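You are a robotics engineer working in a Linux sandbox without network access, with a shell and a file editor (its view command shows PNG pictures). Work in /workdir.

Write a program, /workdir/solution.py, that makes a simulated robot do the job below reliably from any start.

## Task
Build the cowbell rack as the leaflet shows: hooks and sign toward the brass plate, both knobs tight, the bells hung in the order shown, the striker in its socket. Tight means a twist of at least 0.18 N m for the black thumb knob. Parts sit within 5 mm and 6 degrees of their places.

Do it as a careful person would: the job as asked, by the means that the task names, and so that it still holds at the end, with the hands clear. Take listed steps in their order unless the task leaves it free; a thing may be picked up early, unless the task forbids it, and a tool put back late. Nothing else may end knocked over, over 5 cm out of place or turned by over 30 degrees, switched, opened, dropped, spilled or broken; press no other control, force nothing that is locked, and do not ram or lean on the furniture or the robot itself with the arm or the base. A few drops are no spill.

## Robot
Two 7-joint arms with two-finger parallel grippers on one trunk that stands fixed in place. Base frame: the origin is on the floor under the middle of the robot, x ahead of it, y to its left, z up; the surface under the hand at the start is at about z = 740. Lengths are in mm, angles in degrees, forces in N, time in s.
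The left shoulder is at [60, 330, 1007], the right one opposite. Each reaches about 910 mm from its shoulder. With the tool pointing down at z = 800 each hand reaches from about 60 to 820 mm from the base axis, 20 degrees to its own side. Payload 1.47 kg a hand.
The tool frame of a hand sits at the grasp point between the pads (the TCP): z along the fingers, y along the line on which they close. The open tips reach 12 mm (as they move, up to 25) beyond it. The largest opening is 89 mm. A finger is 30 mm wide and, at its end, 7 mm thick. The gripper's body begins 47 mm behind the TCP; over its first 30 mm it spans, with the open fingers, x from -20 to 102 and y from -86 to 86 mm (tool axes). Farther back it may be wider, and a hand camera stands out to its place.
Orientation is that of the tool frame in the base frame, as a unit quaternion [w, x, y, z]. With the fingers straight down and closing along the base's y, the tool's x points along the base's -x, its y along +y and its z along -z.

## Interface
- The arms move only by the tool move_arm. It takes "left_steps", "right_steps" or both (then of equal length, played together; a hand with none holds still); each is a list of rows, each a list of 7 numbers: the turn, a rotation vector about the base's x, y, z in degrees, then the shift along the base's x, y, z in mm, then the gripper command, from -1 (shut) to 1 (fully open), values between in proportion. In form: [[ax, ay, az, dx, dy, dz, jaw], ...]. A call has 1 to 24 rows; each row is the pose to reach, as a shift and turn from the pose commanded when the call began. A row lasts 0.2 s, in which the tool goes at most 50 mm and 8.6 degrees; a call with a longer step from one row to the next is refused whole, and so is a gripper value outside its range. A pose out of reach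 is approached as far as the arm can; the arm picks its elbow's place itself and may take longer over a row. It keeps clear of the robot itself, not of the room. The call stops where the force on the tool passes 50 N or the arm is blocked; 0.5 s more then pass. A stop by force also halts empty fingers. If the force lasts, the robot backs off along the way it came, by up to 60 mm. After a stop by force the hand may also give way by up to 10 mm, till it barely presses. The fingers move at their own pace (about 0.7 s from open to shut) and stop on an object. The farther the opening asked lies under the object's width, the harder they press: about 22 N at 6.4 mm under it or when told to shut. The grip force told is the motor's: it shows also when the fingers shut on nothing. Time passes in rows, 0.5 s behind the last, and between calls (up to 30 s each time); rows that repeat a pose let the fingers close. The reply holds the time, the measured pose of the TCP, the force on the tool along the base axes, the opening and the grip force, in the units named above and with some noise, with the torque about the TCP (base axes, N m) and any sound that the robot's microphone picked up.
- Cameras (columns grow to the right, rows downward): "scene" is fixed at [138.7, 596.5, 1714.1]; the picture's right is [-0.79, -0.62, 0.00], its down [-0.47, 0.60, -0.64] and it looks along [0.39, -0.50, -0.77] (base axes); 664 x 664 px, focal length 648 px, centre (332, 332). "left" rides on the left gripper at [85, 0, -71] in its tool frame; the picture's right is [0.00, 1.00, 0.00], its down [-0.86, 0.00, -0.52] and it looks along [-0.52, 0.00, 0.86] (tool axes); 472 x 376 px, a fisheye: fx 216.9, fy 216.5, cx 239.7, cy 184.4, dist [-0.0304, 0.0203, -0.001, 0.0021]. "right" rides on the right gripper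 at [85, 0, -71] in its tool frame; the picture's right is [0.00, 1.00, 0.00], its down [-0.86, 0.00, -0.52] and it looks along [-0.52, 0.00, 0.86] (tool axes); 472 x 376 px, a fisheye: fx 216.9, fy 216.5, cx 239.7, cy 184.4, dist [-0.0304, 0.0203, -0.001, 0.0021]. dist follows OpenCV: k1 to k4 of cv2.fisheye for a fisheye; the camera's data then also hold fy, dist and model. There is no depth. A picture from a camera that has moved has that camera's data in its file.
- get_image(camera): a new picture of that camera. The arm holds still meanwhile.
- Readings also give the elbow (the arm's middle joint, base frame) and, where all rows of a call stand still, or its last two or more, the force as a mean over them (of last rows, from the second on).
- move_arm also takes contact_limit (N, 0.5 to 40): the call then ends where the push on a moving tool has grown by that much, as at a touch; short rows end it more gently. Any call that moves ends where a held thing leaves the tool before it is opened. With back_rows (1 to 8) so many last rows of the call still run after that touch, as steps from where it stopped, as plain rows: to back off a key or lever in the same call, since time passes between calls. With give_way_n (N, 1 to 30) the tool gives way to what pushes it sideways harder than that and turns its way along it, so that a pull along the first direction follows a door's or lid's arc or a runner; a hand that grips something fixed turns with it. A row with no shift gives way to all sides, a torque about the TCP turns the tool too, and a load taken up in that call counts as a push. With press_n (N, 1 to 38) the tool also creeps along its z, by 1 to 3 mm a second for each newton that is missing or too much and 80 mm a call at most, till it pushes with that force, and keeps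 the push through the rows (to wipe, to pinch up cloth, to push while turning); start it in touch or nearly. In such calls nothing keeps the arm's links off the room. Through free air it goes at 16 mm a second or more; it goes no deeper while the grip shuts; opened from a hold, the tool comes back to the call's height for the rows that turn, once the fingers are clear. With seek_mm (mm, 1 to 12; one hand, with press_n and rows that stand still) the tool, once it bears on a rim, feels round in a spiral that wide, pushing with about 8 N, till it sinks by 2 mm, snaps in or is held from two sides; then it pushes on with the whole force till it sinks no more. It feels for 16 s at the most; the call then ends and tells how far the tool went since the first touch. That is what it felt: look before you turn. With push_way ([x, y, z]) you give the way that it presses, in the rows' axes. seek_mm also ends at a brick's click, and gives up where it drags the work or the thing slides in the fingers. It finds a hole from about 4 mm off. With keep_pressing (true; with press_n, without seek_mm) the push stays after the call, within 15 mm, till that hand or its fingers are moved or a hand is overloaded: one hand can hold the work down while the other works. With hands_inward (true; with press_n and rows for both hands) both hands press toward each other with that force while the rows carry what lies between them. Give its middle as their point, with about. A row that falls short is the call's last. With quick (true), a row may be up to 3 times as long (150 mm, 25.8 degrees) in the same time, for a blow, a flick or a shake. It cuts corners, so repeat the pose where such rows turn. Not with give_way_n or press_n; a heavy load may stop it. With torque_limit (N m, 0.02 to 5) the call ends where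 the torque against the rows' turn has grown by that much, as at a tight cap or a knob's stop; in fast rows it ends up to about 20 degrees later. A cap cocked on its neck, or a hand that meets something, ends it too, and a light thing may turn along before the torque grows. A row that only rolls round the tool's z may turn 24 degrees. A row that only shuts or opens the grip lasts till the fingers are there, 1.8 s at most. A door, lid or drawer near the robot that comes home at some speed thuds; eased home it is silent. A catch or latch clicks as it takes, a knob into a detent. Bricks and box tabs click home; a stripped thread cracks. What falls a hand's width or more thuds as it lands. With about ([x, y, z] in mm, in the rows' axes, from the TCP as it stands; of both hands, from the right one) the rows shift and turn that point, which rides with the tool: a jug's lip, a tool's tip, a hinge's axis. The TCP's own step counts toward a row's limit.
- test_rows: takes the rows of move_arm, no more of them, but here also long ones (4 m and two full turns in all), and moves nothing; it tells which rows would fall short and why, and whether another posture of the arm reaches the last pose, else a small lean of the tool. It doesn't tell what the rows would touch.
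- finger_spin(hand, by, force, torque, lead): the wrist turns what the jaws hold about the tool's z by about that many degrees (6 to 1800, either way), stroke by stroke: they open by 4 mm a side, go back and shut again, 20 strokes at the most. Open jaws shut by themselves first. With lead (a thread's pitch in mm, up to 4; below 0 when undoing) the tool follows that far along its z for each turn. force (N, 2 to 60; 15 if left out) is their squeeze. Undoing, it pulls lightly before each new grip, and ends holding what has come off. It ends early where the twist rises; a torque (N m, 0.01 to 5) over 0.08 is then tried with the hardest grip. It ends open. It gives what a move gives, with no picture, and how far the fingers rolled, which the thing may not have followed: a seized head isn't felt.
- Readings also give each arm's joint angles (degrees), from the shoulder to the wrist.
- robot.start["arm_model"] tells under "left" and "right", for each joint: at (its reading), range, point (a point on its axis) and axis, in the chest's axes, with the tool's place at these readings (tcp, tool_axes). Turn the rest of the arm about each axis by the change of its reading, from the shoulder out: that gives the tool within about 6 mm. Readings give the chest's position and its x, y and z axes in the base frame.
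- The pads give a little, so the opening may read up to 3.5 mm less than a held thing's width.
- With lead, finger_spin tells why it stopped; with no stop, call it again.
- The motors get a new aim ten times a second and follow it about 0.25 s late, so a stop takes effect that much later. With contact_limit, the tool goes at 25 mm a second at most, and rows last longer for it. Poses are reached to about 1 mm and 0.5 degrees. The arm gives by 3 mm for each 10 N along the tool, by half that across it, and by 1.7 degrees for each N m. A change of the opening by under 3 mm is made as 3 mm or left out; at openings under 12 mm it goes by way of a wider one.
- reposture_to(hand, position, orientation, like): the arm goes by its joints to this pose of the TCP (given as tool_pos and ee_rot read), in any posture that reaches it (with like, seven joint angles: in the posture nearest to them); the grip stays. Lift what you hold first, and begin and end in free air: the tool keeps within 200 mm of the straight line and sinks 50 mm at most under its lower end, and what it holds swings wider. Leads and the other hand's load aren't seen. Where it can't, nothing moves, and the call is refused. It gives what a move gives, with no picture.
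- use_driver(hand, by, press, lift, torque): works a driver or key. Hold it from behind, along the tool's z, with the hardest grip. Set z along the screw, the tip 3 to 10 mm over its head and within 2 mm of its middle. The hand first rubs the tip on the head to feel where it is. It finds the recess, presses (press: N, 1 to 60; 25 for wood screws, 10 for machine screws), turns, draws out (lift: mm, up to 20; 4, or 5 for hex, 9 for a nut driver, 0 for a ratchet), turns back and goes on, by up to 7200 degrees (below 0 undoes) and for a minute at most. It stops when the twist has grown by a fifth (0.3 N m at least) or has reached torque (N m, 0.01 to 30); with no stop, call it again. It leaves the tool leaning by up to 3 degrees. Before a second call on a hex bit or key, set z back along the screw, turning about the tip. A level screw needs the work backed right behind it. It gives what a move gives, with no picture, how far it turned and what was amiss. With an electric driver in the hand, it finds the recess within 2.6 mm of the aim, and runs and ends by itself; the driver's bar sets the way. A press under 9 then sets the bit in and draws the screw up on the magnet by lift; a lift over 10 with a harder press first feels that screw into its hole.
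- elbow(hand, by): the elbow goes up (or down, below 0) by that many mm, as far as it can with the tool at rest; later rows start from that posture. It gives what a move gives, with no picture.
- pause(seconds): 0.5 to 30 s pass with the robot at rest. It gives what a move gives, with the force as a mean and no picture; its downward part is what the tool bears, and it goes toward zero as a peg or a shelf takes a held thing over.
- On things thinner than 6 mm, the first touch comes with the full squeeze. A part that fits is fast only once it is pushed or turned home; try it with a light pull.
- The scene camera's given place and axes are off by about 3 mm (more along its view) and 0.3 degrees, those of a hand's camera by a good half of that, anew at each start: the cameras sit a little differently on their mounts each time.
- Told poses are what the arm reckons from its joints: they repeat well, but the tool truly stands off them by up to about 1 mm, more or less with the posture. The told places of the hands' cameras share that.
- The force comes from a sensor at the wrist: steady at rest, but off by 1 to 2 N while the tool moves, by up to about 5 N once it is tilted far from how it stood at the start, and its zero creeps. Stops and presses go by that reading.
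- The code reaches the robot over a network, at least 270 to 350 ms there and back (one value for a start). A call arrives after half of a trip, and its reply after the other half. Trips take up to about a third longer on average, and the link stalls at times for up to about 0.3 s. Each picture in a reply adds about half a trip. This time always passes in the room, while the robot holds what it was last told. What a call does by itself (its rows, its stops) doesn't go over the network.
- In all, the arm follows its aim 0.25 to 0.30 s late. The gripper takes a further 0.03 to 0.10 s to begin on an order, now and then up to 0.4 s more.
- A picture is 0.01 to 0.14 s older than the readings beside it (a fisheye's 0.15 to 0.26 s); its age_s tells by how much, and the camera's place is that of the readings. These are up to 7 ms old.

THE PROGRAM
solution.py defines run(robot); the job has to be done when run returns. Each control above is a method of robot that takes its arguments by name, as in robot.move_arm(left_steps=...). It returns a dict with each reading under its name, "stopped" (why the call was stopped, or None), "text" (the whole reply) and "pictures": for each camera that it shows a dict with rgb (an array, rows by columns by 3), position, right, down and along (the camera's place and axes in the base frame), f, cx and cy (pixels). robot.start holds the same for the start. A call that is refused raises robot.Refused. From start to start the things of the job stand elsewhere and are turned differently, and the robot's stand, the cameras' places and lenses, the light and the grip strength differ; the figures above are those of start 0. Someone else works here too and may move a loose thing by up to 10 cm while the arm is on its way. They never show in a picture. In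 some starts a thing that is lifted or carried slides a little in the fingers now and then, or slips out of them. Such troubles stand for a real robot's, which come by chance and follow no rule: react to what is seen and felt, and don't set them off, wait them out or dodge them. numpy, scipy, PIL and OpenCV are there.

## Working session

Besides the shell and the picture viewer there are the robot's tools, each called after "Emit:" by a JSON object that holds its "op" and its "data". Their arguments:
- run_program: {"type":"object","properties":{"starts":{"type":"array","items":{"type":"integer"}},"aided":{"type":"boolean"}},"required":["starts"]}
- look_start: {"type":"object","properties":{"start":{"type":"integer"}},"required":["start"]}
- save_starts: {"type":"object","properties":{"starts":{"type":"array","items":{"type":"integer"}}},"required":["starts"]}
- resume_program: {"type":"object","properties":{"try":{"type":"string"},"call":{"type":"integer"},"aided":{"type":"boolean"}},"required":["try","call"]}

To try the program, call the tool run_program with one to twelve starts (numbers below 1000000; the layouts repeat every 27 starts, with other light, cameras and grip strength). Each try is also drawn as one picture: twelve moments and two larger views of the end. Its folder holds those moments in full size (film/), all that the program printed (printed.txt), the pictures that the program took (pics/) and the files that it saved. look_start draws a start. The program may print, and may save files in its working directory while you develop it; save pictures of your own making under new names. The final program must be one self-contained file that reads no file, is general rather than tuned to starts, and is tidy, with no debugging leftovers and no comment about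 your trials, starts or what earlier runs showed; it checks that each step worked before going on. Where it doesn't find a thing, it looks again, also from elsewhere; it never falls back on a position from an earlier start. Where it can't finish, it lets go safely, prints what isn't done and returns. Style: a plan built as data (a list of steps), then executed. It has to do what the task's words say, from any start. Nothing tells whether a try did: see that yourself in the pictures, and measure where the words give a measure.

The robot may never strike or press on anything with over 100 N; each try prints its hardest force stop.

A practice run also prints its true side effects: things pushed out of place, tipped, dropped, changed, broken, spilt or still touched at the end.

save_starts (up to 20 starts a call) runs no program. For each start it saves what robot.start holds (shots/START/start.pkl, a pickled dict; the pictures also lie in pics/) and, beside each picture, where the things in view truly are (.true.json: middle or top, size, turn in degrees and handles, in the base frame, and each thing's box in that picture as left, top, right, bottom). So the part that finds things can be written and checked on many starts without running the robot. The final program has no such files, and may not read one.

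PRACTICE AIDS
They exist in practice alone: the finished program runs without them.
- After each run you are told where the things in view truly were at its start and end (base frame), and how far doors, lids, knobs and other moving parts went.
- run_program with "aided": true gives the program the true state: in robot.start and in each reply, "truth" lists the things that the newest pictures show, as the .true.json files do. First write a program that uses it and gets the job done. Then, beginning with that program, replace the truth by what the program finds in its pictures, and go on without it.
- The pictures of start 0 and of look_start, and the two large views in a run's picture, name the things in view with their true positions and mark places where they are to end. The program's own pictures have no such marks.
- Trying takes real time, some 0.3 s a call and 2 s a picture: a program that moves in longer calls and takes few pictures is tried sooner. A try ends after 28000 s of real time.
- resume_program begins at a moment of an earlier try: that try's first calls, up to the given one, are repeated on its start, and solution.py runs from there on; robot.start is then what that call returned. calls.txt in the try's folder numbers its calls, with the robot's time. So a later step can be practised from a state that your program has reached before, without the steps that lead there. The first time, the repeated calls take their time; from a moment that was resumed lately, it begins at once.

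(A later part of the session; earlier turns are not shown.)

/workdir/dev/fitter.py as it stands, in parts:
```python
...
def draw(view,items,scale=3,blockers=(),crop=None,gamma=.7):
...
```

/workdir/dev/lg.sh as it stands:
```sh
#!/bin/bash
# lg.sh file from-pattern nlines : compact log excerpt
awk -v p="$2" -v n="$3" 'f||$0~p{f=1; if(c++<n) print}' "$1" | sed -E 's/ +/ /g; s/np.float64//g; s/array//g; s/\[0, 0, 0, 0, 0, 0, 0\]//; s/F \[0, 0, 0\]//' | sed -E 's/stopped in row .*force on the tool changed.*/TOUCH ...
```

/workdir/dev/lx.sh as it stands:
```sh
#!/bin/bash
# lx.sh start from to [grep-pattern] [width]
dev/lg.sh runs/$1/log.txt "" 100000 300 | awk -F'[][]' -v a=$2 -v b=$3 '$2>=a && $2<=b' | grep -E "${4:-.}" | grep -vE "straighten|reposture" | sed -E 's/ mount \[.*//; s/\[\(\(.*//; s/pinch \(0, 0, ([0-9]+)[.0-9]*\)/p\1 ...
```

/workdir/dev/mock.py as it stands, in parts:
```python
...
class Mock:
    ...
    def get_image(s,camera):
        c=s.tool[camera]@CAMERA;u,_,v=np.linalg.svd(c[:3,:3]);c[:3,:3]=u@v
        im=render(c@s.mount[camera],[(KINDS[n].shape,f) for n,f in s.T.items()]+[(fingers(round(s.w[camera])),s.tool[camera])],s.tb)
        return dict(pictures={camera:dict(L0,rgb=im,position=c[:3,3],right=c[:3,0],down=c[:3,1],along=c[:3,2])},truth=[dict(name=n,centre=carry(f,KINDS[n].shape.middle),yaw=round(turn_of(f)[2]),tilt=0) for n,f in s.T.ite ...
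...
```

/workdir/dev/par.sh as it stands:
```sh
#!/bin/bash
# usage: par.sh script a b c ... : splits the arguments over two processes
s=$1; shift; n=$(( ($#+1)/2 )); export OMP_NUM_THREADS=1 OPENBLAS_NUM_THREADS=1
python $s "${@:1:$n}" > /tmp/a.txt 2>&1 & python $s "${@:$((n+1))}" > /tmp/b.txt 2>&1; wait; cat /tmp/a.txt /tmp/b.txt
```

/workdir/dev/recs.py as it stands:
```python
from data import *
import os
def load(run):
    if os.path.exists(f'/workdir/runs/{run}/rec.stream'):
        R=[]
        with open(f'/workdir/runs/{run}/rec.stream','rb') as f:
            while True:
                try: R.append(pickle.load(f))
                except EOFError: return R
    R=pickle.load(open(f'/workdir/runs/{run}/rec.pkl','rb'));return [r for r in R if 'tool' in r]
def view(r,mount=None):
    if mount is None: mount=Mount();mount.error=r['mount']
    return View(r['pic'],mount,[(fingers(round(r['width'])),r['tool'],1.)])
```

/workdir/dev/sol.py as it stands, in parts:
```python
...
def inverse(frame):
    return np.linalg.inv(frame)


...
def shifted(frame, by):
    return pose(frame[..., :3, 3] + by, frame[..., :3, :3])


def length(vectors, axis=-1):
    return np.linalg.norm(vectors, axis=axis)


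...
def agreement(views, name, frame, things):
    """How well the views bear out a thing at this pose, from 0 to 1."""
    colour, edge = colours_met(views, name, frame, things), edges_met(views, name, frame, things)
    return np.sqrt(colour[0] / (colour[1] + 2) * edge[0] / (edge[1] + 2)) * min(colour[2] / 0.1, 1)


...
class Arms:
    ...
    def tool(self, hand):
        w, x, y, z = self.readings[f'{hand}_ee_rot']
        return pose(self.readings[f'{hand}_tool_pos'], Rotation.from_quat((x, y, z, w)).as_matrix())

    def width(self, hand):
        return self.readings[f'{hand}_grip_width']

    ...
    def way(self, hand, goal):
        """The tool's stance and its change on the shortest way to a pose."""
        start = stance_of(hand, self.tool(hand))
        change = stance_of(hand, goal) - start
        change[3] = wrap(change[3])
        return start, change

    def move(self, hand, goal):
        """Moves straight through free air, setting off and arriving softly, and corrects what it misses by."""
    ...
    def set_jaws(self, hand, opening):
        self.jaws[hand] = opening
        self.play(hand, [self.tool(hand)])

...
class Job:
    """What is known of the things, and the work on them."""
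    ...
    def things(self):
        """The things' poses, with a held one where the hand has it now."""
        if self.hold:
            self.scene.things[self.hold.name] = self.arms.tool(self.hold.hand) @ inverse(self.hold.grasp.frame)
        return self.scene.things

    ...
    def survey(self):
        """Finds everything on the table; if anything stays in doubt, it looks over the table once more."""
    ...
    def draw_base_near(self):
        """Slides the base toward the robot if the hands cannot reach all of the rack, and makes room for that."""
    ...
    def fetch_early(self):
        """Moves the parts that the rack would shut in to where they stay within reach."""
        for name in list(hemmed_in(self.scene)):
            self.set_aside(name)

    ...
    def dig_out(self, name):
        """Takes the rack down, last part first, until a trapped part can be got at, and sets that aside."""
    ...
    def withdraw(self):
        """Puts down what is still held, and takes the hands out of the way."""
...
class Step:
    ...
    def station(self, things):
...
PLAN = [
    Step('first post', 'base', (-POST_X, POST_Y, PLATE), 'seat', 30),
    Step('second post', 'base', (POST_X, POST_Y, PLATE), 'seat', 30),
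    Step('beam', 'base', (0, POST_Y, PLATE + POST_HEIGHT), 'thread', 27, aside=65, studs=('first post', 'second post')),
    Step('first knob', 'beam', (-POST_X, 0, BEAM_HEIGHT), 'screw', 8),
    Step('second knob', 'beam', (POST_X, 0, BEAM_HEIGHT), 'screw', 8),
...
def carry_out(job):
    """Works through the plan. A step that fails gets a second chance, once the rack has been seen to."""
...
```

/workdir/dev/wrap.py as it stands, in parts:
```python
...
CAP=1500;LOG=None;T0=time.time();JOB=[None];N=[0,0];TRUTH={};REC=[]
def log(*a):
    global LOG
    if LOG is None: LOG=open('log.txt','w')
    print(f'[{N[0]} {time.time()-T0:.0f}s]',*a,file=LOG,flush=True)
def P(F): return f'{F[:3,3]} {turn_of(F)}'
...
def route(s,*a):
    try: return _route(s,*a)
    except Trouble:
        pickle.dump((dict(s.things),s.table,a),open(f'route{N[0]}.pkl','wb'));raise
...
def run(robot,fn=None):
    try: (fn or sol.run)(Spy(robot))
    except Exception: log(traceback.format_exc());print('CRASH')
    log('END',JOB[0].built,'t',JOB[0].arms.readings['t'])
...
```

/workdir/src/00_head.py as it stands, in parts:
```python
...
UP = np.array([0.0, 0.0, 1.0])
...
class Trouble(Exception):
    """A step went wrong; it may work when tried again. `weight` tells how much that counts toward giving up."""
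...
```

```bash
cd /workdir; cat >> dev/wrap.py <<'E'
class Abort(Exception): pass
def truth_log(robot): log('TRUTH',[(x['name'],x['centre'],x['yaw'],x['tilt']) for x in robot.get_image(camera='scene').get('truth') or []])
def run_undo(robot):
    def fn(spy):
        job=sol.Job(spy);job.survey();job.draw_base_near();job.fetch_early()
        for step in PLAN[:5]: job.build(step)
        truth_log(robot);job.trapped=lambda name:'beam' in job.built
        job.dig_out('white bell');truth_log(robot);job.build(PLAN[2]);job.build(PLAN[3]);job.withdraw();truth_log(robot)
    run(robot,fn)
def run_many(robot):
    """No knobs; most parts are let fall once, somewhere on their way."""
    global CAP;CAP=1000
    PLAN[:]=[s for s in PLAN if 'knob' not in s.part];names=[s.part for s in PLAN];T=[0,0]
    rng=np.random.default_rng(int(sum(robot.start['left_tool_pos'])*10));skip=names[rng.integers(2)]
    todo={n:rng.uniform(.05,1) for n in names if n!=skip};log('WILL DROP',{n:round(f,2) for n,f in todo.items()})
    _travel,_find,_build=sol.Job.travel,sol.Job.find,sol.Job.build
    def travel(j,hand,goal,opening):
        n=j.hold and j.hold.name;step=next((s for s in PLAN if s.part==n),None)
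        if T[0] and N[0]>T[0]+330 and not j.hold: T[0]=0;raise Abort('too long')
        if n in todo and n in j.begun and length((goal@inverse(j.hold.grasp.frame)-step.station(j.things).frame)[:3,3])<110:
            f=todo.pop(n);nodes=j.scene.route(hand,j.arms.tool(hand),goal,max(round(j.arms.width(hand)),4),j.hold)
            d=np.r_[0,np.cumsum(length(np.diff(nodes[:,:3],axis=0))+5)];k=min(np.searchsorted(d,f*d[-1]),len(d)-1)
            j.arms.travel(hand,[*nodes[:k],nodes[k-1]+(nodes[k]-nodes[k-1])*(f*d[-1]-d[k-1])/(d[k]-d[k-1])])
            log('DROP',n,P(j.things[n]),'inbase',(inverse(j.things['base'])@j.things[n])[:3,3]);T[0]=N[0]
            try: j.arms.set_jaws(hand,j.hold.grasp.pinch.opening)
            except Trouble: pass
            j.arms.move(hand,shifted(j.arms.tool(hand),8*UP))
            raise Trouble('forced drop')
        return _travel(j,hand,goal,opening)
    def find(j,n):
        try: return _find(j,n)
        except Trouble: T[0]=0;raise Abort('not found '+n)
    def build(j,s): _build(j,s);T[0]=0;log('BUILT',s.part)
    sol.Job.travel,sol.Job.find,sol.Job.build=travel,find,build
    def fn(spy):
        job=sol.Job(spy);job.survey();job.draw_base_near();job.fetch_early()
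        while True:
            try: sol.carry_out(job);break
            except (Trouble,Abort) as e:
                step=next(s for s in PLAN if s.part not in job.built);log('GIVEUP',step.part,e);T[0]=0;job.withdraw();truth_log(robot);job.doubted.discard(step.part)
                if step.fixing in('thread',) or 'post' in step.part: break
                PLAN.remove(step)
        job.withdraw();truth_log(robot)
    run(robot,fn)
def run_mix(robot):
    (run_undo if not os.path.exists('/tmp/undo_taken') and not open('/tmp/undo_taken','w').close() else run_many)(robot)
import os
E
rm -f /tmp/undo_taken; cat dev/t_undo.py | head -30; cat > dev/t_mix.py <<'E'
from mock import *
for a in sys.argv[1:]:
    n=int(a[1:]);d=f'/workdir/mock/x{a}';os.system(f'rm -rf {d};mkdir -p {d}');os.chdir(d);m=Mock(n);m.start['left_tool_pos']=list(m.start['left_tool_pos'])
    (W.run_undo if a[0]=='u' else W.run_many)(m);print(a,os.popen('grep -E "GIVEUP|BUILT|PRINT|END|Error" log.txt | cut -c1-110').read())
E
timeout 400 dev/par.sh dev/t_mix.py u6 u18 2>&1 | tail -20
```

```text
import time
from data import *
for a in sys.argv[1:]:
    n=int(a)
    for name,T,tb,ok in pickle.load(open(f'/workdir/v/drop{n}.pkl','rb')):
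        if ok=='ok' or name in('beam','first post','second post'): continue
        k=KINDS[name];i=[s.part for s in PLAN].index(name);t=time.time();res='never'
        p0=carry(inverse(T['base']),carry(T[name],k.shape.core)).round()
        around=carry(T['base'],ring(230,130,50))
        for j in [x for x in (6,2) if x<i]:
            sc=Scene(without(T,*[s.part for s in PLAN[j:i]]),tb)
            try: sc.carry_plan(name,Station(T[name],30*UP[None]),sc.relays(name,around));res='to '+PLAN[j].part;break
            except Trouble: pass
        print(n,name,round(T[name][2,2],1),p0[:2],res,round(time.time()-t),flush=True)
CRASH
u6 KeyError: 'scene'
[139 48s] END {'second knob', 'second post', 'first knob', 'first post', 'beam'} t 561

CRASH
u18 KeyError: 'scene'
[187 55s] END {'second post', 'first knob', 'first post', 'beam', 'second knob'} t 665
```

```bash
cd /workdir; sed -i 's/^for a in sys.argv/W.truth_log=lambda r:None\nfor a in sys.argv/' dev/t_mix.py; timeout 500 dev/par.sh dev/t_mix.py u6 u18 2>&1 | tail -20; grep -c MOCK mock/xu6/log.txt mock/xu18/log.txt
```

```text
u6 [272 66s] END {'beam', 'first post', 'first knob', 'second post'} t 929

u18 [322 73s] END {'second post', 'first knob', 'beam', 'first post'} t 1031

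mock/xu6/log.txt:0
mock/xu18/log.txt:0
```

```bash
cd /workdir; rm -rf mock/x*; rm -f /tmp/undo_taken; rm -rf v/src_ctx11b; cp -r src v/src_ctx11b; echo "import sys; sys.path.insert(0,'/workdir/dev'); from wrap import run_mix as run" > solution.py
```

```text
(no output)
```

Emit:
{"op": "run_program", "data": {"starts": [139,137,138,141], "aided": true}}

```text
start 139: the program ran to its end; ended at 2249 s after 775 calls; force stops 0; side effects: none; picture: runs/027_start139/film.png
truly, at the start (base frame, mm): slate rack base middle [729.0, -169.0, 765.0], turned -96.0 degrees; oak post middle [535.0, 271.0, 840.0], turned -99.0 degrees; oak post middle [653.0, 252.0, 840.0], turned -99.0 degrees; hook beam middle [488.0, -71.0, 753.0], turned -89.0 degrees; supper sign middle [667.0, 367.0, 765.0], turned -1.0 degrees; red cowbell middle [591.0, -265.0, 782.0], turned -135.0 degrees; yellow cowbell middle [447.0, -355.0, 778.0], turned 75.0 degrees; green cowbell middle [534.0, -348.0, 776.0], turned 158.0 degrees; white cowbell middle [675.0, -428.0, 773.0], turned -29.0 degrees; bell striker middle [594.0, 262.0, 805.0], turned -99.0 degrees; black thumb knob middle [623.0, 177.0, 751.0], turned 138.0 degrees; black thumb knob middle [561.0, 3.0, 751.0], turned -169.0 degrees; wooden parts holder middle [594.0, 262.0, 760.0], turned -9.0 degrees
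truly, at the end (base frame, mm): slate rack base middle [729.0, -169.0, 765.0], turned -96.0 degrees; oak post middle [767.0, -4.0, 849.0], turned 84.0 degrees; oak post middle [732.0, -338.0, 849.0], turned 174.0 degrees; hook beam middle [726.0, -169.0, 922.0], turned -96.0 degrees; supper sign middle [739.0, -172.0, 954.0], turned -96.0 degrees; red cowbell middle [719.0, -57.0, 879.0], turned -96.0 degrees; yellow cowbell middle [711.0, -130.0, 882.0], turned 84.0 degrees; green cowbell middle [703.0, -204.0, 885.0], turned -96.0 degrees; white cowbell middle [696.0, -278.0, 888.0], turned -96.0 degrees; bell striker middle [667.0, -337.0, 813.0], turned 29.0 degrees; black thumb knob middle [623.0, 177.0, 751.0], turned 138.0 degrees; black thumb knob middle [633.0, 6.0, 751.0], turned -137.0 degrees

start 137: the program ran to its end; ended at 2278 s after 649 calls; force stops 0; side effects: none; picture: runs/027_start137/film.png
truly, at the start (base frame, mm): slate rack base middle [658.0, -39.0, 765.0], turned -81.0 degrees; oak post middle [549.0, 220.0, 840.0], turned -72.0 degrees; oak post middle [663.0, 257.0, 840.0], turned -72.0 degrees; hook beam middle [481.0, -172.0, 753.0], turned 97.0 degrees; supper sign middle [689.0, 317.0, 765.0], turned 1.0 degrees; red cowbell middle [557.0, -441.0, 782.0], turned 85.0 degrees; yellow cowbell middle [611.0, -350.0, 778.0], turned 55.0 degrees; green cowbell middle [833.0, -283.0, 776.0], turned -162.0 degrees; white cowbell middle [488.0, -425.0, 773.0], turned -111.0 degrees; bell striker middle [606.0, 238.0, 805.0], turned -72.0 degrees; black thumb knob middle [444.0, 103.0, 751.0], turned -145.0 degrees; black thumb knob middle [525.0, 109.0, 751.0], turned 60.0 degrees
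truly, at the end (base frame, mm): slate rack base middle [658.0, -39.0, 765.0], turned -81.0 degrees; oak post middle [653.0, 130.0, 849.0], turned -81.0 degrees; oak post middle [703.0, -202.0, 849.0], turned 99.0 degrees; hook beam middle [654.0, -40.0, 922.0], turned -81.0 degrees; supper sign middle [672.0, -37.0, 954.0], turned -82.0 degrees; red cowbell middle [621.0, 67.0, 880.0], turned 99.0 degrees; yellow cowbell middle [634.0, -6.0, 883.0], turned 99.0 degrees; green cowbell middle [648.0, -78.0, 887.0], turned 99.0 degrees; white cowbell middle [661.0, -151.0, 890.0], turned -81.0 degrees; bell striker middle [640.0, -216.0, 813.0], turned 42.0 degrees; black thumb knob middle [444.0, 103.0, 751.0], turned -145.0 degrees; black thumb knob middle [525.0, 109.0, 751.0], turned 60.0 degrees

start 138: the program ran to its end; ended at 1339 s after 393 calls; force stops 0; side effects: none; picture: runs/027_start138/film.png
truly, at the start (base frame, mm): slate rack base middle [671.0, -38.0, 765.0], turned 102.0 degrees; oak post middle [663.0, 237.0, 840.0], turned -96.0 degrees; oak post middle [782.0, 223.0, 840.0], turned -96.0 degrees; hook beam middle [474.0, -10.0, 753.0], turned -82.0 degrees; supper sign middle [540.0, 249.0, 765.0], turned -12.0 degrees; red cowbell middle [504.0, -405.0, 782.0], turned 44.0 degrees; yellow cowbell middle [664.0, -383.0, 778.0], turned -136.0 degrees; green cowbell middle [632.0, -528.0, 776.0], turned 100.0 degrees; white cowbell middle [540.0, -537.0, 773.0], turned -103.0 degrees; bell striker middle [722.0, 230.0, 805.0], turned -96.0 degrees; black thumb knob middle [480.0, 362.0, 751.0], turned -108.0 degrees; black thumb knob middle [414.0, 217.0, 751.0], turned -61.0 degrees; wooden parts holder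 middle [722.0, 230.0, 760.0], turned -6.0 degrees
truly, at the end (base frame, mm): slate rack base middle [646.0, -41.0, 765.0], turned 110.0 degrees; oak post middle [683.0, -206.0, 848.0], turned -70.0 degrees; oak post middle [568.0, 109.0, 848.0], turned -70.0 degrees; hook beam middle [622.0, -616.0, 753.0], turned -180.0 degrees; supper sign middle [533.0, -442.0, 765.0], turned 0.0 degrees; red cowbell middle [769.0, -90.0, 756.0], turned 48.0 degrees; yellow cowbell middle [664.0, -383.0, 778.0], turned -136.0 degrees; green cowbell middle [632.0, -528.0, 776.0], turned 100.0 degrees; white cowbell middle [540.0, -537.0, 773.0], turned -103.0 degrees; bell striker middle [722.0, 230.0, 805.0], turned -97.0 degrees; black thumb knob middle [480.0, 362.0, 751.0], turned -108.0 degrees; black thumb knob middle [414.0, 217.0, 751.0], turned -61.0 degrees

start 141: the program ran to its end; ended at 1428 s after 272 calls; force stops 0; side effects: none; picture: runs/027_start141/film.png
truly, at the start (base frame, mm): slate rack base middle [587.0, 128.0, 765.0], turned -88.0 degrees; oak post middle [489.0, 383.0, 840.0], turned -86.0 degrees; oak post middle [609.0, 392.0, 840.0], turned -86.0 degrees; hook beam middle [398.0, 54.0, 753.0], turned -87.0 degrees; supper sign middle [585.0, 496.0, 765.0], turned -40.0 degrees; red cowbell middle [533.0, -205.0, 782.0], turned -32.0 degrees; yellow cowbell middle [392.0, -189.0, 778.0], turned -137.0 degrees; green cowbell middle [434.0, -343.0, 776.0], turned -50.0 degrees; white cowbell middle [680.0, -176.0, 773.0], turned 97.0 degrees; bell striker middle [549.0, 388.0, 805.0], turned -86.0 degrees; black thumb knob middle [708.0, 123.0, 751.0], turned 129.0 degrees; black thumb knob middle [413.0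, 419.0, 751.0], turned 21.0 degrees; wooden parts holder middle [549.0, 388.0, 760.0], turned 4.0 degrees
truly, at the end (base frame, mm): slate rack base middle [587.0, 115.0, 765.0], turned -90.0 degrees; oak post middle [608.0, 283.0, 848.0], turned -89.0 degrees; oak post middle [611.0, -53.0, 848.0], turned -89.0 degrees; hook beam middle [587.0, 116.0, 923.0], turned -90.0 degrees; supper sign middle [585.0, 496.0, 765.0], turned -40.0 degrees; red cowbell middle [533.0, -205.0, 782.0], turned -32.0 degrees; yellow cowbell middle [392.0, -189.0, 778.0], turned -137.0 degrees; green cowbell middle [434.0, -343.0, 776.0], turned -50.0 degrees; white cowbell middle [680.0, -176.0, 773.0], turned 97.0 degrees; bell striker middle [549.0, 388.0, 805.0], turned -86.0 degrees; black thumb knob middle [608.0, 283.0, 945.0], turned 133.0 degrees; black thumb knob middle [624.0, -258.0, 751.0], turned 35.0 degrees; wooden parts holder middle [549.0, 388.0, 760.0], turned 4.0 degrees; bell rack leaflet middle [862.0, 9.0, 873.0], turned -86.0 degrees
CRASH
```

```bash
cd /workdir; cp v/solution_batch025.py solution.py; for s in 139 137 138 141; do echo "== $s"; grep -E "\] DROP|GIVEUP|PRINT|shove|ASIDE|BUILT|Error" runs/027_start$s/log.txt | sed -E 's/ [0-9]+s\]/]/; s/np.float64//g; s/PRINT Setback: //; s/(DROP [a-z ]+).*inbase/\1/' | grep -v "forced drop" | cut -c1-100 | awk '{k=$0; sub(/^\[[0-9]+\] /,"",k); if(k==p){n++} else {if(n) print "   x"n+1; print; n=0}; p=k}' | head -48; done; tail -22 runs/027_start141/log.txt | cut -c1-200
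```

```text
== 139
[40] DROP first post  [-216.3  -67.1  118.8]
[78] BUILT first post
[121] BUILT second post
[134] DROP beam  [ -64.6 -198.8   89.1]
[166] BUILT beam
[198] DROP sign  [ -74.8 -196.8   70.9]
[236] the sign has moved
[260] BUILT sign
[272] DROP red bell  [  84.9 -120.4  100.7]
[309] BUILT red bell
[321] DROP yellow bell  [ 136.2 -200.1  106.5]
[366] the fingers missed the yellow bell
[383] the yellow bell is not where it was
[433] GIVEUP yellow bell not found yellow bell
[446] DROP green bell  [ 115.8 -117.2  113.9]
[486] the green bell is not where it was
[543] GIVEUP green bell not found green bell
[558] DROP white bell  [140.  -80.3 156.2]
[610] the white bell does not go into its place
   x3
[722] BUILT white bell
[732] DROP striker  [-387.3 -166.8   96.4]
[769] BUILT striker
== 137
[51] BUILT first post
[82] DROP second post  [-24.1 -93.3  91.3]
[135] BUILT second post
[149] DROP beam  [  90.  -203.8   64.6]
[185] BUILT beam
[198] DROP sign  [-229.7   49.8  278.2]
[215] no hand can bring the sign to its place
[228] no hand can get at the sign
   x4
[331] the sign is not where it was
[344] no hand can get at the sign
[386] BUILT sign
[398] DROP red bell  [ 382.9 -160.6   73.6]
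[429] BUILT red bell
[441] DROP yellow bell  [283.8 -95.8  51.3]
[473] BUILT yellow bell
[503] DROP green bell  [173.8 -74.1 142.1]
[548] BUILT green bell
[559] DROP white bell  [ 350.9 -216.9   44.8]
[601] BUILT white bell
[613] DROP striker  [-143.7  -87.   115.7]
[646] BUILT striker
== 138
[80] BUILT first post
[91] DROP second post  [ 132.9 -172.9  142.7]
[127] the second post is not where it was
[157] BUILT second post
[170] DROP beam  [  0.6  87.9 214. ]
[209] BUILT beam
[219] DROP sign  [309.6   0.7  60. ]
[253] BUILT sign
[266] DROP red bell  [-167.3 -109.5  115.4]
[274] no hand can bring the red bell to its place
[279] no hand can get at the red bell
   x6
[317] ASIDE sign
[335] ASIDE beam
[354] ASIDE red bell
[354] no hand can bring the red bell to its place
[361] ASIDE red bell
[361] no hand can bring the red bell to its place
[366] ASIDE red bell
[366] no hand can get at the red bell
[371] ASIDE red bell
[371] no hand can get at the red bell
[376] ASIDE red bell
[376] no hand can get at the red bell
[381] ASIDE red bell
[381] no hand can get at the red bell
[385] ASIDE red bell
[385] no hand can get at the red bell
[389] ASIDE red bell
[389] no hand can get at the red bell
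[389] GIVEUP beam no hand can get at the red bell
== 141
[146] ASIDE second knob
[169] the beam comes up with the second knob
[169] ASIDE second knob
[177] the fingers missed the second knob
[191] ASIDE second knob
[209] the beam comes up with the second knob
[209] ASIDE second knob
[225] ASIDE first knob
[231] the first knob has moved
[231] ASIDE first knob
[248] the beam comes up with the first knob
[248] ASIDE first knob
[251] the left arm fell short
[251] ASIDE first knob
[271] the beam comes up with the first knob
  File "/workdir/dev/sol.py", line 2034, in set_aside
    self.persist(lambda: self.move_aside(name, self.shadow()) or True)
    ~~~~~~~~~~~~^^^^^^^^^^^^^^^^^^^^^^^^^^^^^^^^^^^^^^^^^^^^^^^^^^^^^^
  File "/workdir/dev/sol.py", line 1906, in persist
    if work():
       ~~~~^^
  File "/workdir/dev/sol.py", line 2034, in <lambda>
    self.persist(lambda: self.move_aside(name, self.shadow()) or True)
                         ~~~~~~~~~~~~~~~^^^^^^^^^^^^^^^^^^^^^
  File "/workdir/dev/wrap.py", line 30, in g
    r=f(*a,**k)
  File "/workdir/dev/sol.py", line 2007, in move_aside
    while not self.bring(name, targets):
              ~~~~~~~~~~^^^^^^^^^^^^^^^
  File "/workdir/dev/sol.py", line 1929, in bring
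    self.take(name, targets)
    ~~~~~~~~~^^^^^^^^^^^^^^^
  File "/workdir/dev/sol.py", line 1769, in take
    raise Trouble(f'the beam comes up with the {name}', 3)
sol.Trouble: the beam comes up with the first knob

[271 5763s] END {'second post', 'beam', 'first post'} t 1428.0
```

```bash
cd /workdir; dev/lx.sh 027_start141 146 272 "finger|track (first|second) knob|track beam|TROUBLE|mv .*cl|hold " 200 | cut -c1-200 | head -60
```

```text
[151] track second knob 1 0.82 [612.5 -40.8 928 ] [0 0 31.7] moved [-1.4 -0.9 0 ] [0 0 0] | d[1.5 0.8 0 ] yaw -33 tilt 0
[153] mv right {'cl': 5} [612.4 -40.9 955.4] F [-0.3, -0.7, 0.2] T [0.09, -0.01, 0.03] w 46.4 
[155] finger_spin right {'by': -1400, 'force': 20} [613.3 -40.1 959 ] F [-0.1, -0.6, 0.4] T [0.08, 0.02, 0.02] w 42.8 {'fingers rolled': -890, 'strokes': 8}
[158] finger_spin right {'by': -1400, 'force': 20} [612.7 -40.5 962.8] F [-0.2, -0.6, 0.2] T [0.08, 0, 0.01] w 41.6 {'fingers rolled': -900, 'strokes': 6}
[166] mv right {'cl': 6} [616.1 -44.7 978 ] F [-0.1, -3.3, -1.4] T [-0.02, -0.02, 0.01] w 27.6 TOUCH
[169] TROUBLE the beam comes up with the second knob 3 
[172] track second knob 1 0.46 [619.5 -46.1 950.5] [0.1 -1.3 23.2] moved [2.8 -1.6 0 ] [0 0 0] | d[-9.3 -5.8 -17.5] yaw -54 tilt 0
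[174] mv right {'cl': 5} [618.9 -46.6 977.5] F [-0.3, -0.6, 0.4] T [0.06, -0.02, 0.02] w 45.6 
[177] TROUBLE the fingers missed the second knob 
[177] PRINT Setback: the fingers missed the second knob
[185] track second knob 2 0.44 [617.4 -41.5 928 ] [0 0 -88.3] moved [2.5 -1.1 0 ] [0 0 0] | d[-7.4 -12.5 5 ] yaw -54 tilt 1
[191] track second knob 4 0.60 [608.8 -51.3 928 ] [0 0 -88.3] moved [-6 -10.9 0 ] [0 0 -0] | d[1.2 -2.7 5 ] yaw -54 tilt 1
[194] track second knob 1 0.72 [607 -57.4 928 ] [0 0 -133.3] moved [-1.8 -6.1 0 ] [0 0 -0] | d[3 3.4 5 ] yaw -54 tilt 1
[196] mv right {'cl': 5} [606.9 -57.5 955 ] F [-0.5, -0.6, 0.3] T [0.06, -0.06, 0.02] w 46.4 
[198] finger_spin right {'by': -1400, 'force': 20} [609.1 -52.9 958.3] F [-0.5, -0.8, 0.2] T [0.1, -0.06, 0.02] w 42 {'fingers rolled': -1050, 'strokes': 7}
[201] finger_spin right {'by': -1400, 'force': 20} [608.1 -53.2 960.2] F [-0.4, -0.9, 0.1] T [0.12, -0.04, 0.01] w 42 {'fingers rolled': -900, 'strokes': 6}
[207] mv right {'cl': 6} [606.5 -56.1 961.4] F [-0.7, 0.6, 0.9] T [0.09, -0.03, 0.03] w 27.6 
[209] TROUBLE the beam comes up with the second knob 3 
[212] track second knob 1 0.76 [608.9 -55.6 933.9] [1.1 0.6 -116.9] moved [2.1 0.1 0 ] [0 0 0] | d[1.2 1.7 0.1] yaw 98 tilt 1
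[214] mv right {'cl': 5} [612.2 -49.7 960.7] F [-0.5, -0.4, 0.1] T [0.05, -0.05, 0.02] w 45.6 
[217] hold second knob | d[1.4 1.7 -0.6] yaw 97 tilt 1
[220] hold second knob | d[2.6 0.4 -0.4] yaw 34 tilt 2
[222] mv right {'cl': 3} [629.6 -257.8 767.9] F [-0.8, -0.6, 0.6] T [0.05, -0.08, 0.01] w 28.1 TOUCH
[225] track second knob 1 0.78 [622.3 -258.2 740 ] [0 0 180] moved [0.3 -0.2 0 ] [0 0 0] | d[1.7 0.2 0 ] yaw 35 tilt 0
[231] track first knob 1 0.78 [608.1 283.3 928 ] [0 0 -178.1] moved [3.4 -12.9 0 ] [0 0 -0] | d[-0.1 -0.3 0 ] yaw 172 tilt 0
[231] TROUBLE the first knob has moved 
[233] track first knob 1 0.80 [607.8 282.5 928 ] [0 0 -58.1] moved [-0.3 -0.8 0 ] [0 0 0] | d[0.2 0.5 0 ] yaw 172 tilt 0
[235] mv left {'cl': 5} [607.5 282.8 955.2] F [-0.3, -1.1, 0.1] T [0.15, -0.03, -0.01] w 46 
[237] finger_spin left {'by': -1400, 'force': 20} [608.4 283.5 957.2] F [-0.1, -1.1, 0] T [0.16, -0.01, -0.02] w 42 {'fingers rolled': -469, 'strokes': 10}
[240] finger_spin left {'by': -1400, 'force': 20} [607.1 283.1 961.6] F [0, -1.5, 0] T [0.22, 0, -0.02] w 42 {'fingers rolled': -880, 'strokes': 6}
[246] mv left {'cl': 6} [607.4 283.4 960.5] F [-0.3, -1.3, -0.8] T [0.19, 0.01, -0.01] w 27.6 
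[248] TROUBLE the beam comes up with the first knob 3 
[251] TROUBLE the left arm fell short 
[254] TROUBLE the left arm fell short 
[257] track first knob 1 0.69 [607.5 283.8 933 ] [-1.6 0.1 91.1] moved [-0.4 0.9 0 ] [0 0 -0] | d[1.7 -1 -1 ] yaw 71 tilt 0
[259] mv left {'cl': 5} [607.3 283.8 960.5] F [0, -1.4, -0.1] T [0.2, 0.01, -0.02] w 46 
[261] finger_spin left {'by': -1400, 'force': 20} [608.8 284.7 963.7] F [0, -1.5, -0.3] T [0.21, 0, -0.02] w 41.6 {'fingers rolled': -960, 'strokes': 6}
[264] finger_spin left {'by': -1400, 'force': 20} [607.2 283.6 966.7] F [0.1, -1.5, -0.2] T [0.22, 0.02, -0.02] w 41.6 {'fingers rolled': -900, 'strokes': 6}
[269] mv left {'cl': 6} [607.5 283.5 966.8] F [0.2, -1.4, 0.9] T [0.21, 0.04, -0.02] w 28.1 
[271] TROUBLE the beam comes up with the first knob 3 
```

```bash
cd /workdir; cat > dev/t_pics.py <<'E'
import sys;sys.path.insert(0,'/workdir/dev')
from recs import *
R=load(sys.argv[1]);ims=[]
for c in map(int,sys.argv[2:]):
    r=min(R,key=lambda r:abs(r['call']-c));v=view(r);im=draw(v,r['things'],1.3,only=['beam','first post','second post']);cv2.putText(im,str(r['call']),(5,20),0,.7,(255,255,0),2);ims.append(im)
    print(r['call'],round(agreement([v],'beam',r['things']['beam'],r['things']),2),[(x['name'][-9:],x['centre'],x['tilt']) for x in r['truth'] or [] if 'knob' in x['name'] or 'beam' in x['name']])
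ims+=[ims[0]*0]*(-len(ims)%2);cv2.imwrite('/tmp/m.png',np.vstack([np.hstack(ims[i:i+2]) for i in range(0,len(ims),2)])[...,::-1])
E
python dev/t_pics.py 027_start141 164 204 243 266
```

```text
165 0.32 [('hook beam', [590.0, 125.0, 936.0], 4), ('humb knob', [606.0, 294.0, 940.0], 4), ('humb knob', [616.0, -42.0, 968.0], 4)]
206 0.43 [('hook beam', [589.0, 115.0, 924.0], 0), ('humb knob', [608.0, 283.0, 939.0], 0), ('humb knob', [612.0, -55.0, 970.0], 1)]
245 0.24 [('hook beam', [587.0, 116.0, 937.0], 4), ('humb knob', [608.0, 284.0, 967.0], 0), ('humb knob', [624.0, -258.0, 751.0], 0)]
268 0.36 [('hook beam', [587.0, 116.0, 923.0], 0), ('humb knob', [608.0, 283.0, 970.0], 0), ('humb knob', [624.0, -258.0, 751.0], 0)]
```

View /tmp/m.png

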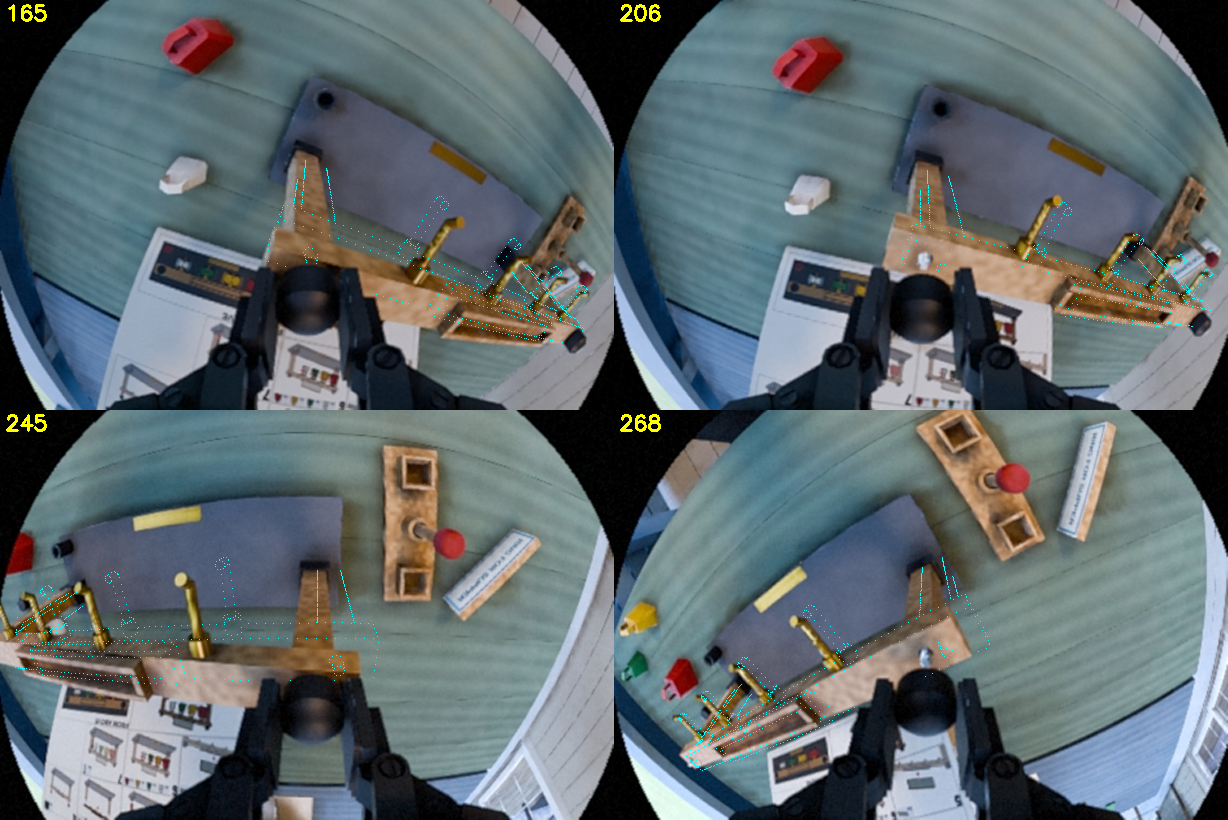

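```bash
cd /workdir; ls v/drop*.pkl | tr '\n' ' '; L=$(ls v/drop*.pkl | sed -E 's/.*drop([0-9]+).pkl/\1/' | head -12); timeout 500 dev/par.sh dev/t_undo.py $L 2>&1 | cut -c1-70 | column -c 200; dev/lx.sh 027_start137 205 360 "search|plan|shove|TROUBLE no hand can get|not where" 150 | head -24
```

```text
v/drop0.pkl v/drop1.pkl v/drop10.pkl v/drop11.pkl v/drop12.pkl v/drop13.pkl v/drop14.pkl v/drop15.pkl v/drop16.pkl v/drop17.pkl v/drop18.pkl v/drop19.pkl v/drop2.pkl v/drop20.pkl v/drop21.pkl v/drop22.pkl v/drop23.pkl v/drop24.pkl v/drop25.pkl v/drop26.pkl v/drop3.pkl v/drop4.pkl v/drop5.pkl v/drop6.pkl v/drop7.pkl v/drop8.pkl v/drop9.pkl [208] search sign 2 0.80 [668.8 187.5 746.8] [5.2 4.1 -36.4] | d[0.2 1.2 0.4] yaw -36 tilt 7
[215] search holder 4 0.64 [603.7 238.7 740 ] [0 0 -162.3] | d[-0.7 1.3 1 ] yaw 18 tilt 0
[215] search sign 4 0.81 [668.7 187.7 746.9] [5.3 4.2 -36.4] | d[0.3 1 0.3] yaw -36 tilt 7
[220] search sign 2 0.78 [668.4 188 746.6] [5.5 4.6 -36.6] | d[0.5 0.9 0.6] yaw -36 tilt 7
[228] search sign 4 0.81 [668.7 187.7 746.8] [5.3 4.3 -36.6] | d[0.2 1 0.4] yaw -36 tilt 7
[228] TROUBLE no hand can get at the sign 
[236] search sign 2 0.77 [668.3 187.6 746.7] [5.5 4.2 -36.4] | d[0.8 1.2 0.5] yaw -36 tilt 7
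[243] search sign 4 0.80 [668.5 187.9 746.6] [5.2 4.2 -36.4] | d[0.5 0.8 0.5] yaw -36 tilt 7
[243] TROUBLE no hand can get at the sign 
[251] search sign 2 0.70 [659.8 193.8 747.5] [5.5 4.1 -36.5] | d[9.3 -5 -0.3] yaw -36 tilt 7
[258] search sign 4 0.76 [668.9 187.9 746.5] [5.4 4.1 -36.4] | d[0.2 0.9 0.7] yaw -36 tilt 7
[258] TROUBLE no hand can get at the sign 
[265] search sign 2 0.54 [853 588.4 810 ] [31.2 86 -31.2] | d[-202.2 -386.4 -38 ] yaw -36 tilt 7
[273] search sign 4 0.52 [664.6 219.2 758 ] [32 -17.5 -43.4] | d[16.7 -24.1 -6.3] yaw -36 tilt 7
[303] search sign 14 0.78 [668.6 187.8 746.7] [5.5 4.2 -36.4] | d[0.4 1 0.5] yaw -36 tilt 7
[314] search sign 16 0.78 [668.6 187.8 746.6] [5.5 4.2 -36.4] | d[0.4 1 0.6] yaw -36 tilt 7
[314] TROUBLE no hand can get at the sign 
[331] TROUBLE the sign is not where it was 
[331] PRINT Setback: the sign is not where it was
[337] search sign 2 0.77 [669.9 187.3 745.1] [4.5 3.5 -36.6] | d[-0.7 1 2.1] yaw -36 tilt 7
[344] search sign 4 0.78 [668.7 187.7 746.6] [5.2 4.2 -36.4] | d[0.3 1 0.5] yaw -36 tilt 7
[344] TROUBLE no hand can get at the sign 
[357] search sign 2 0.74 [665.8 190.2 748.9] [4.8 3.2 -35.9] | d[3.6 -1.8 -1.8] yaw -36 tilt 7bash: column: command not found
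```

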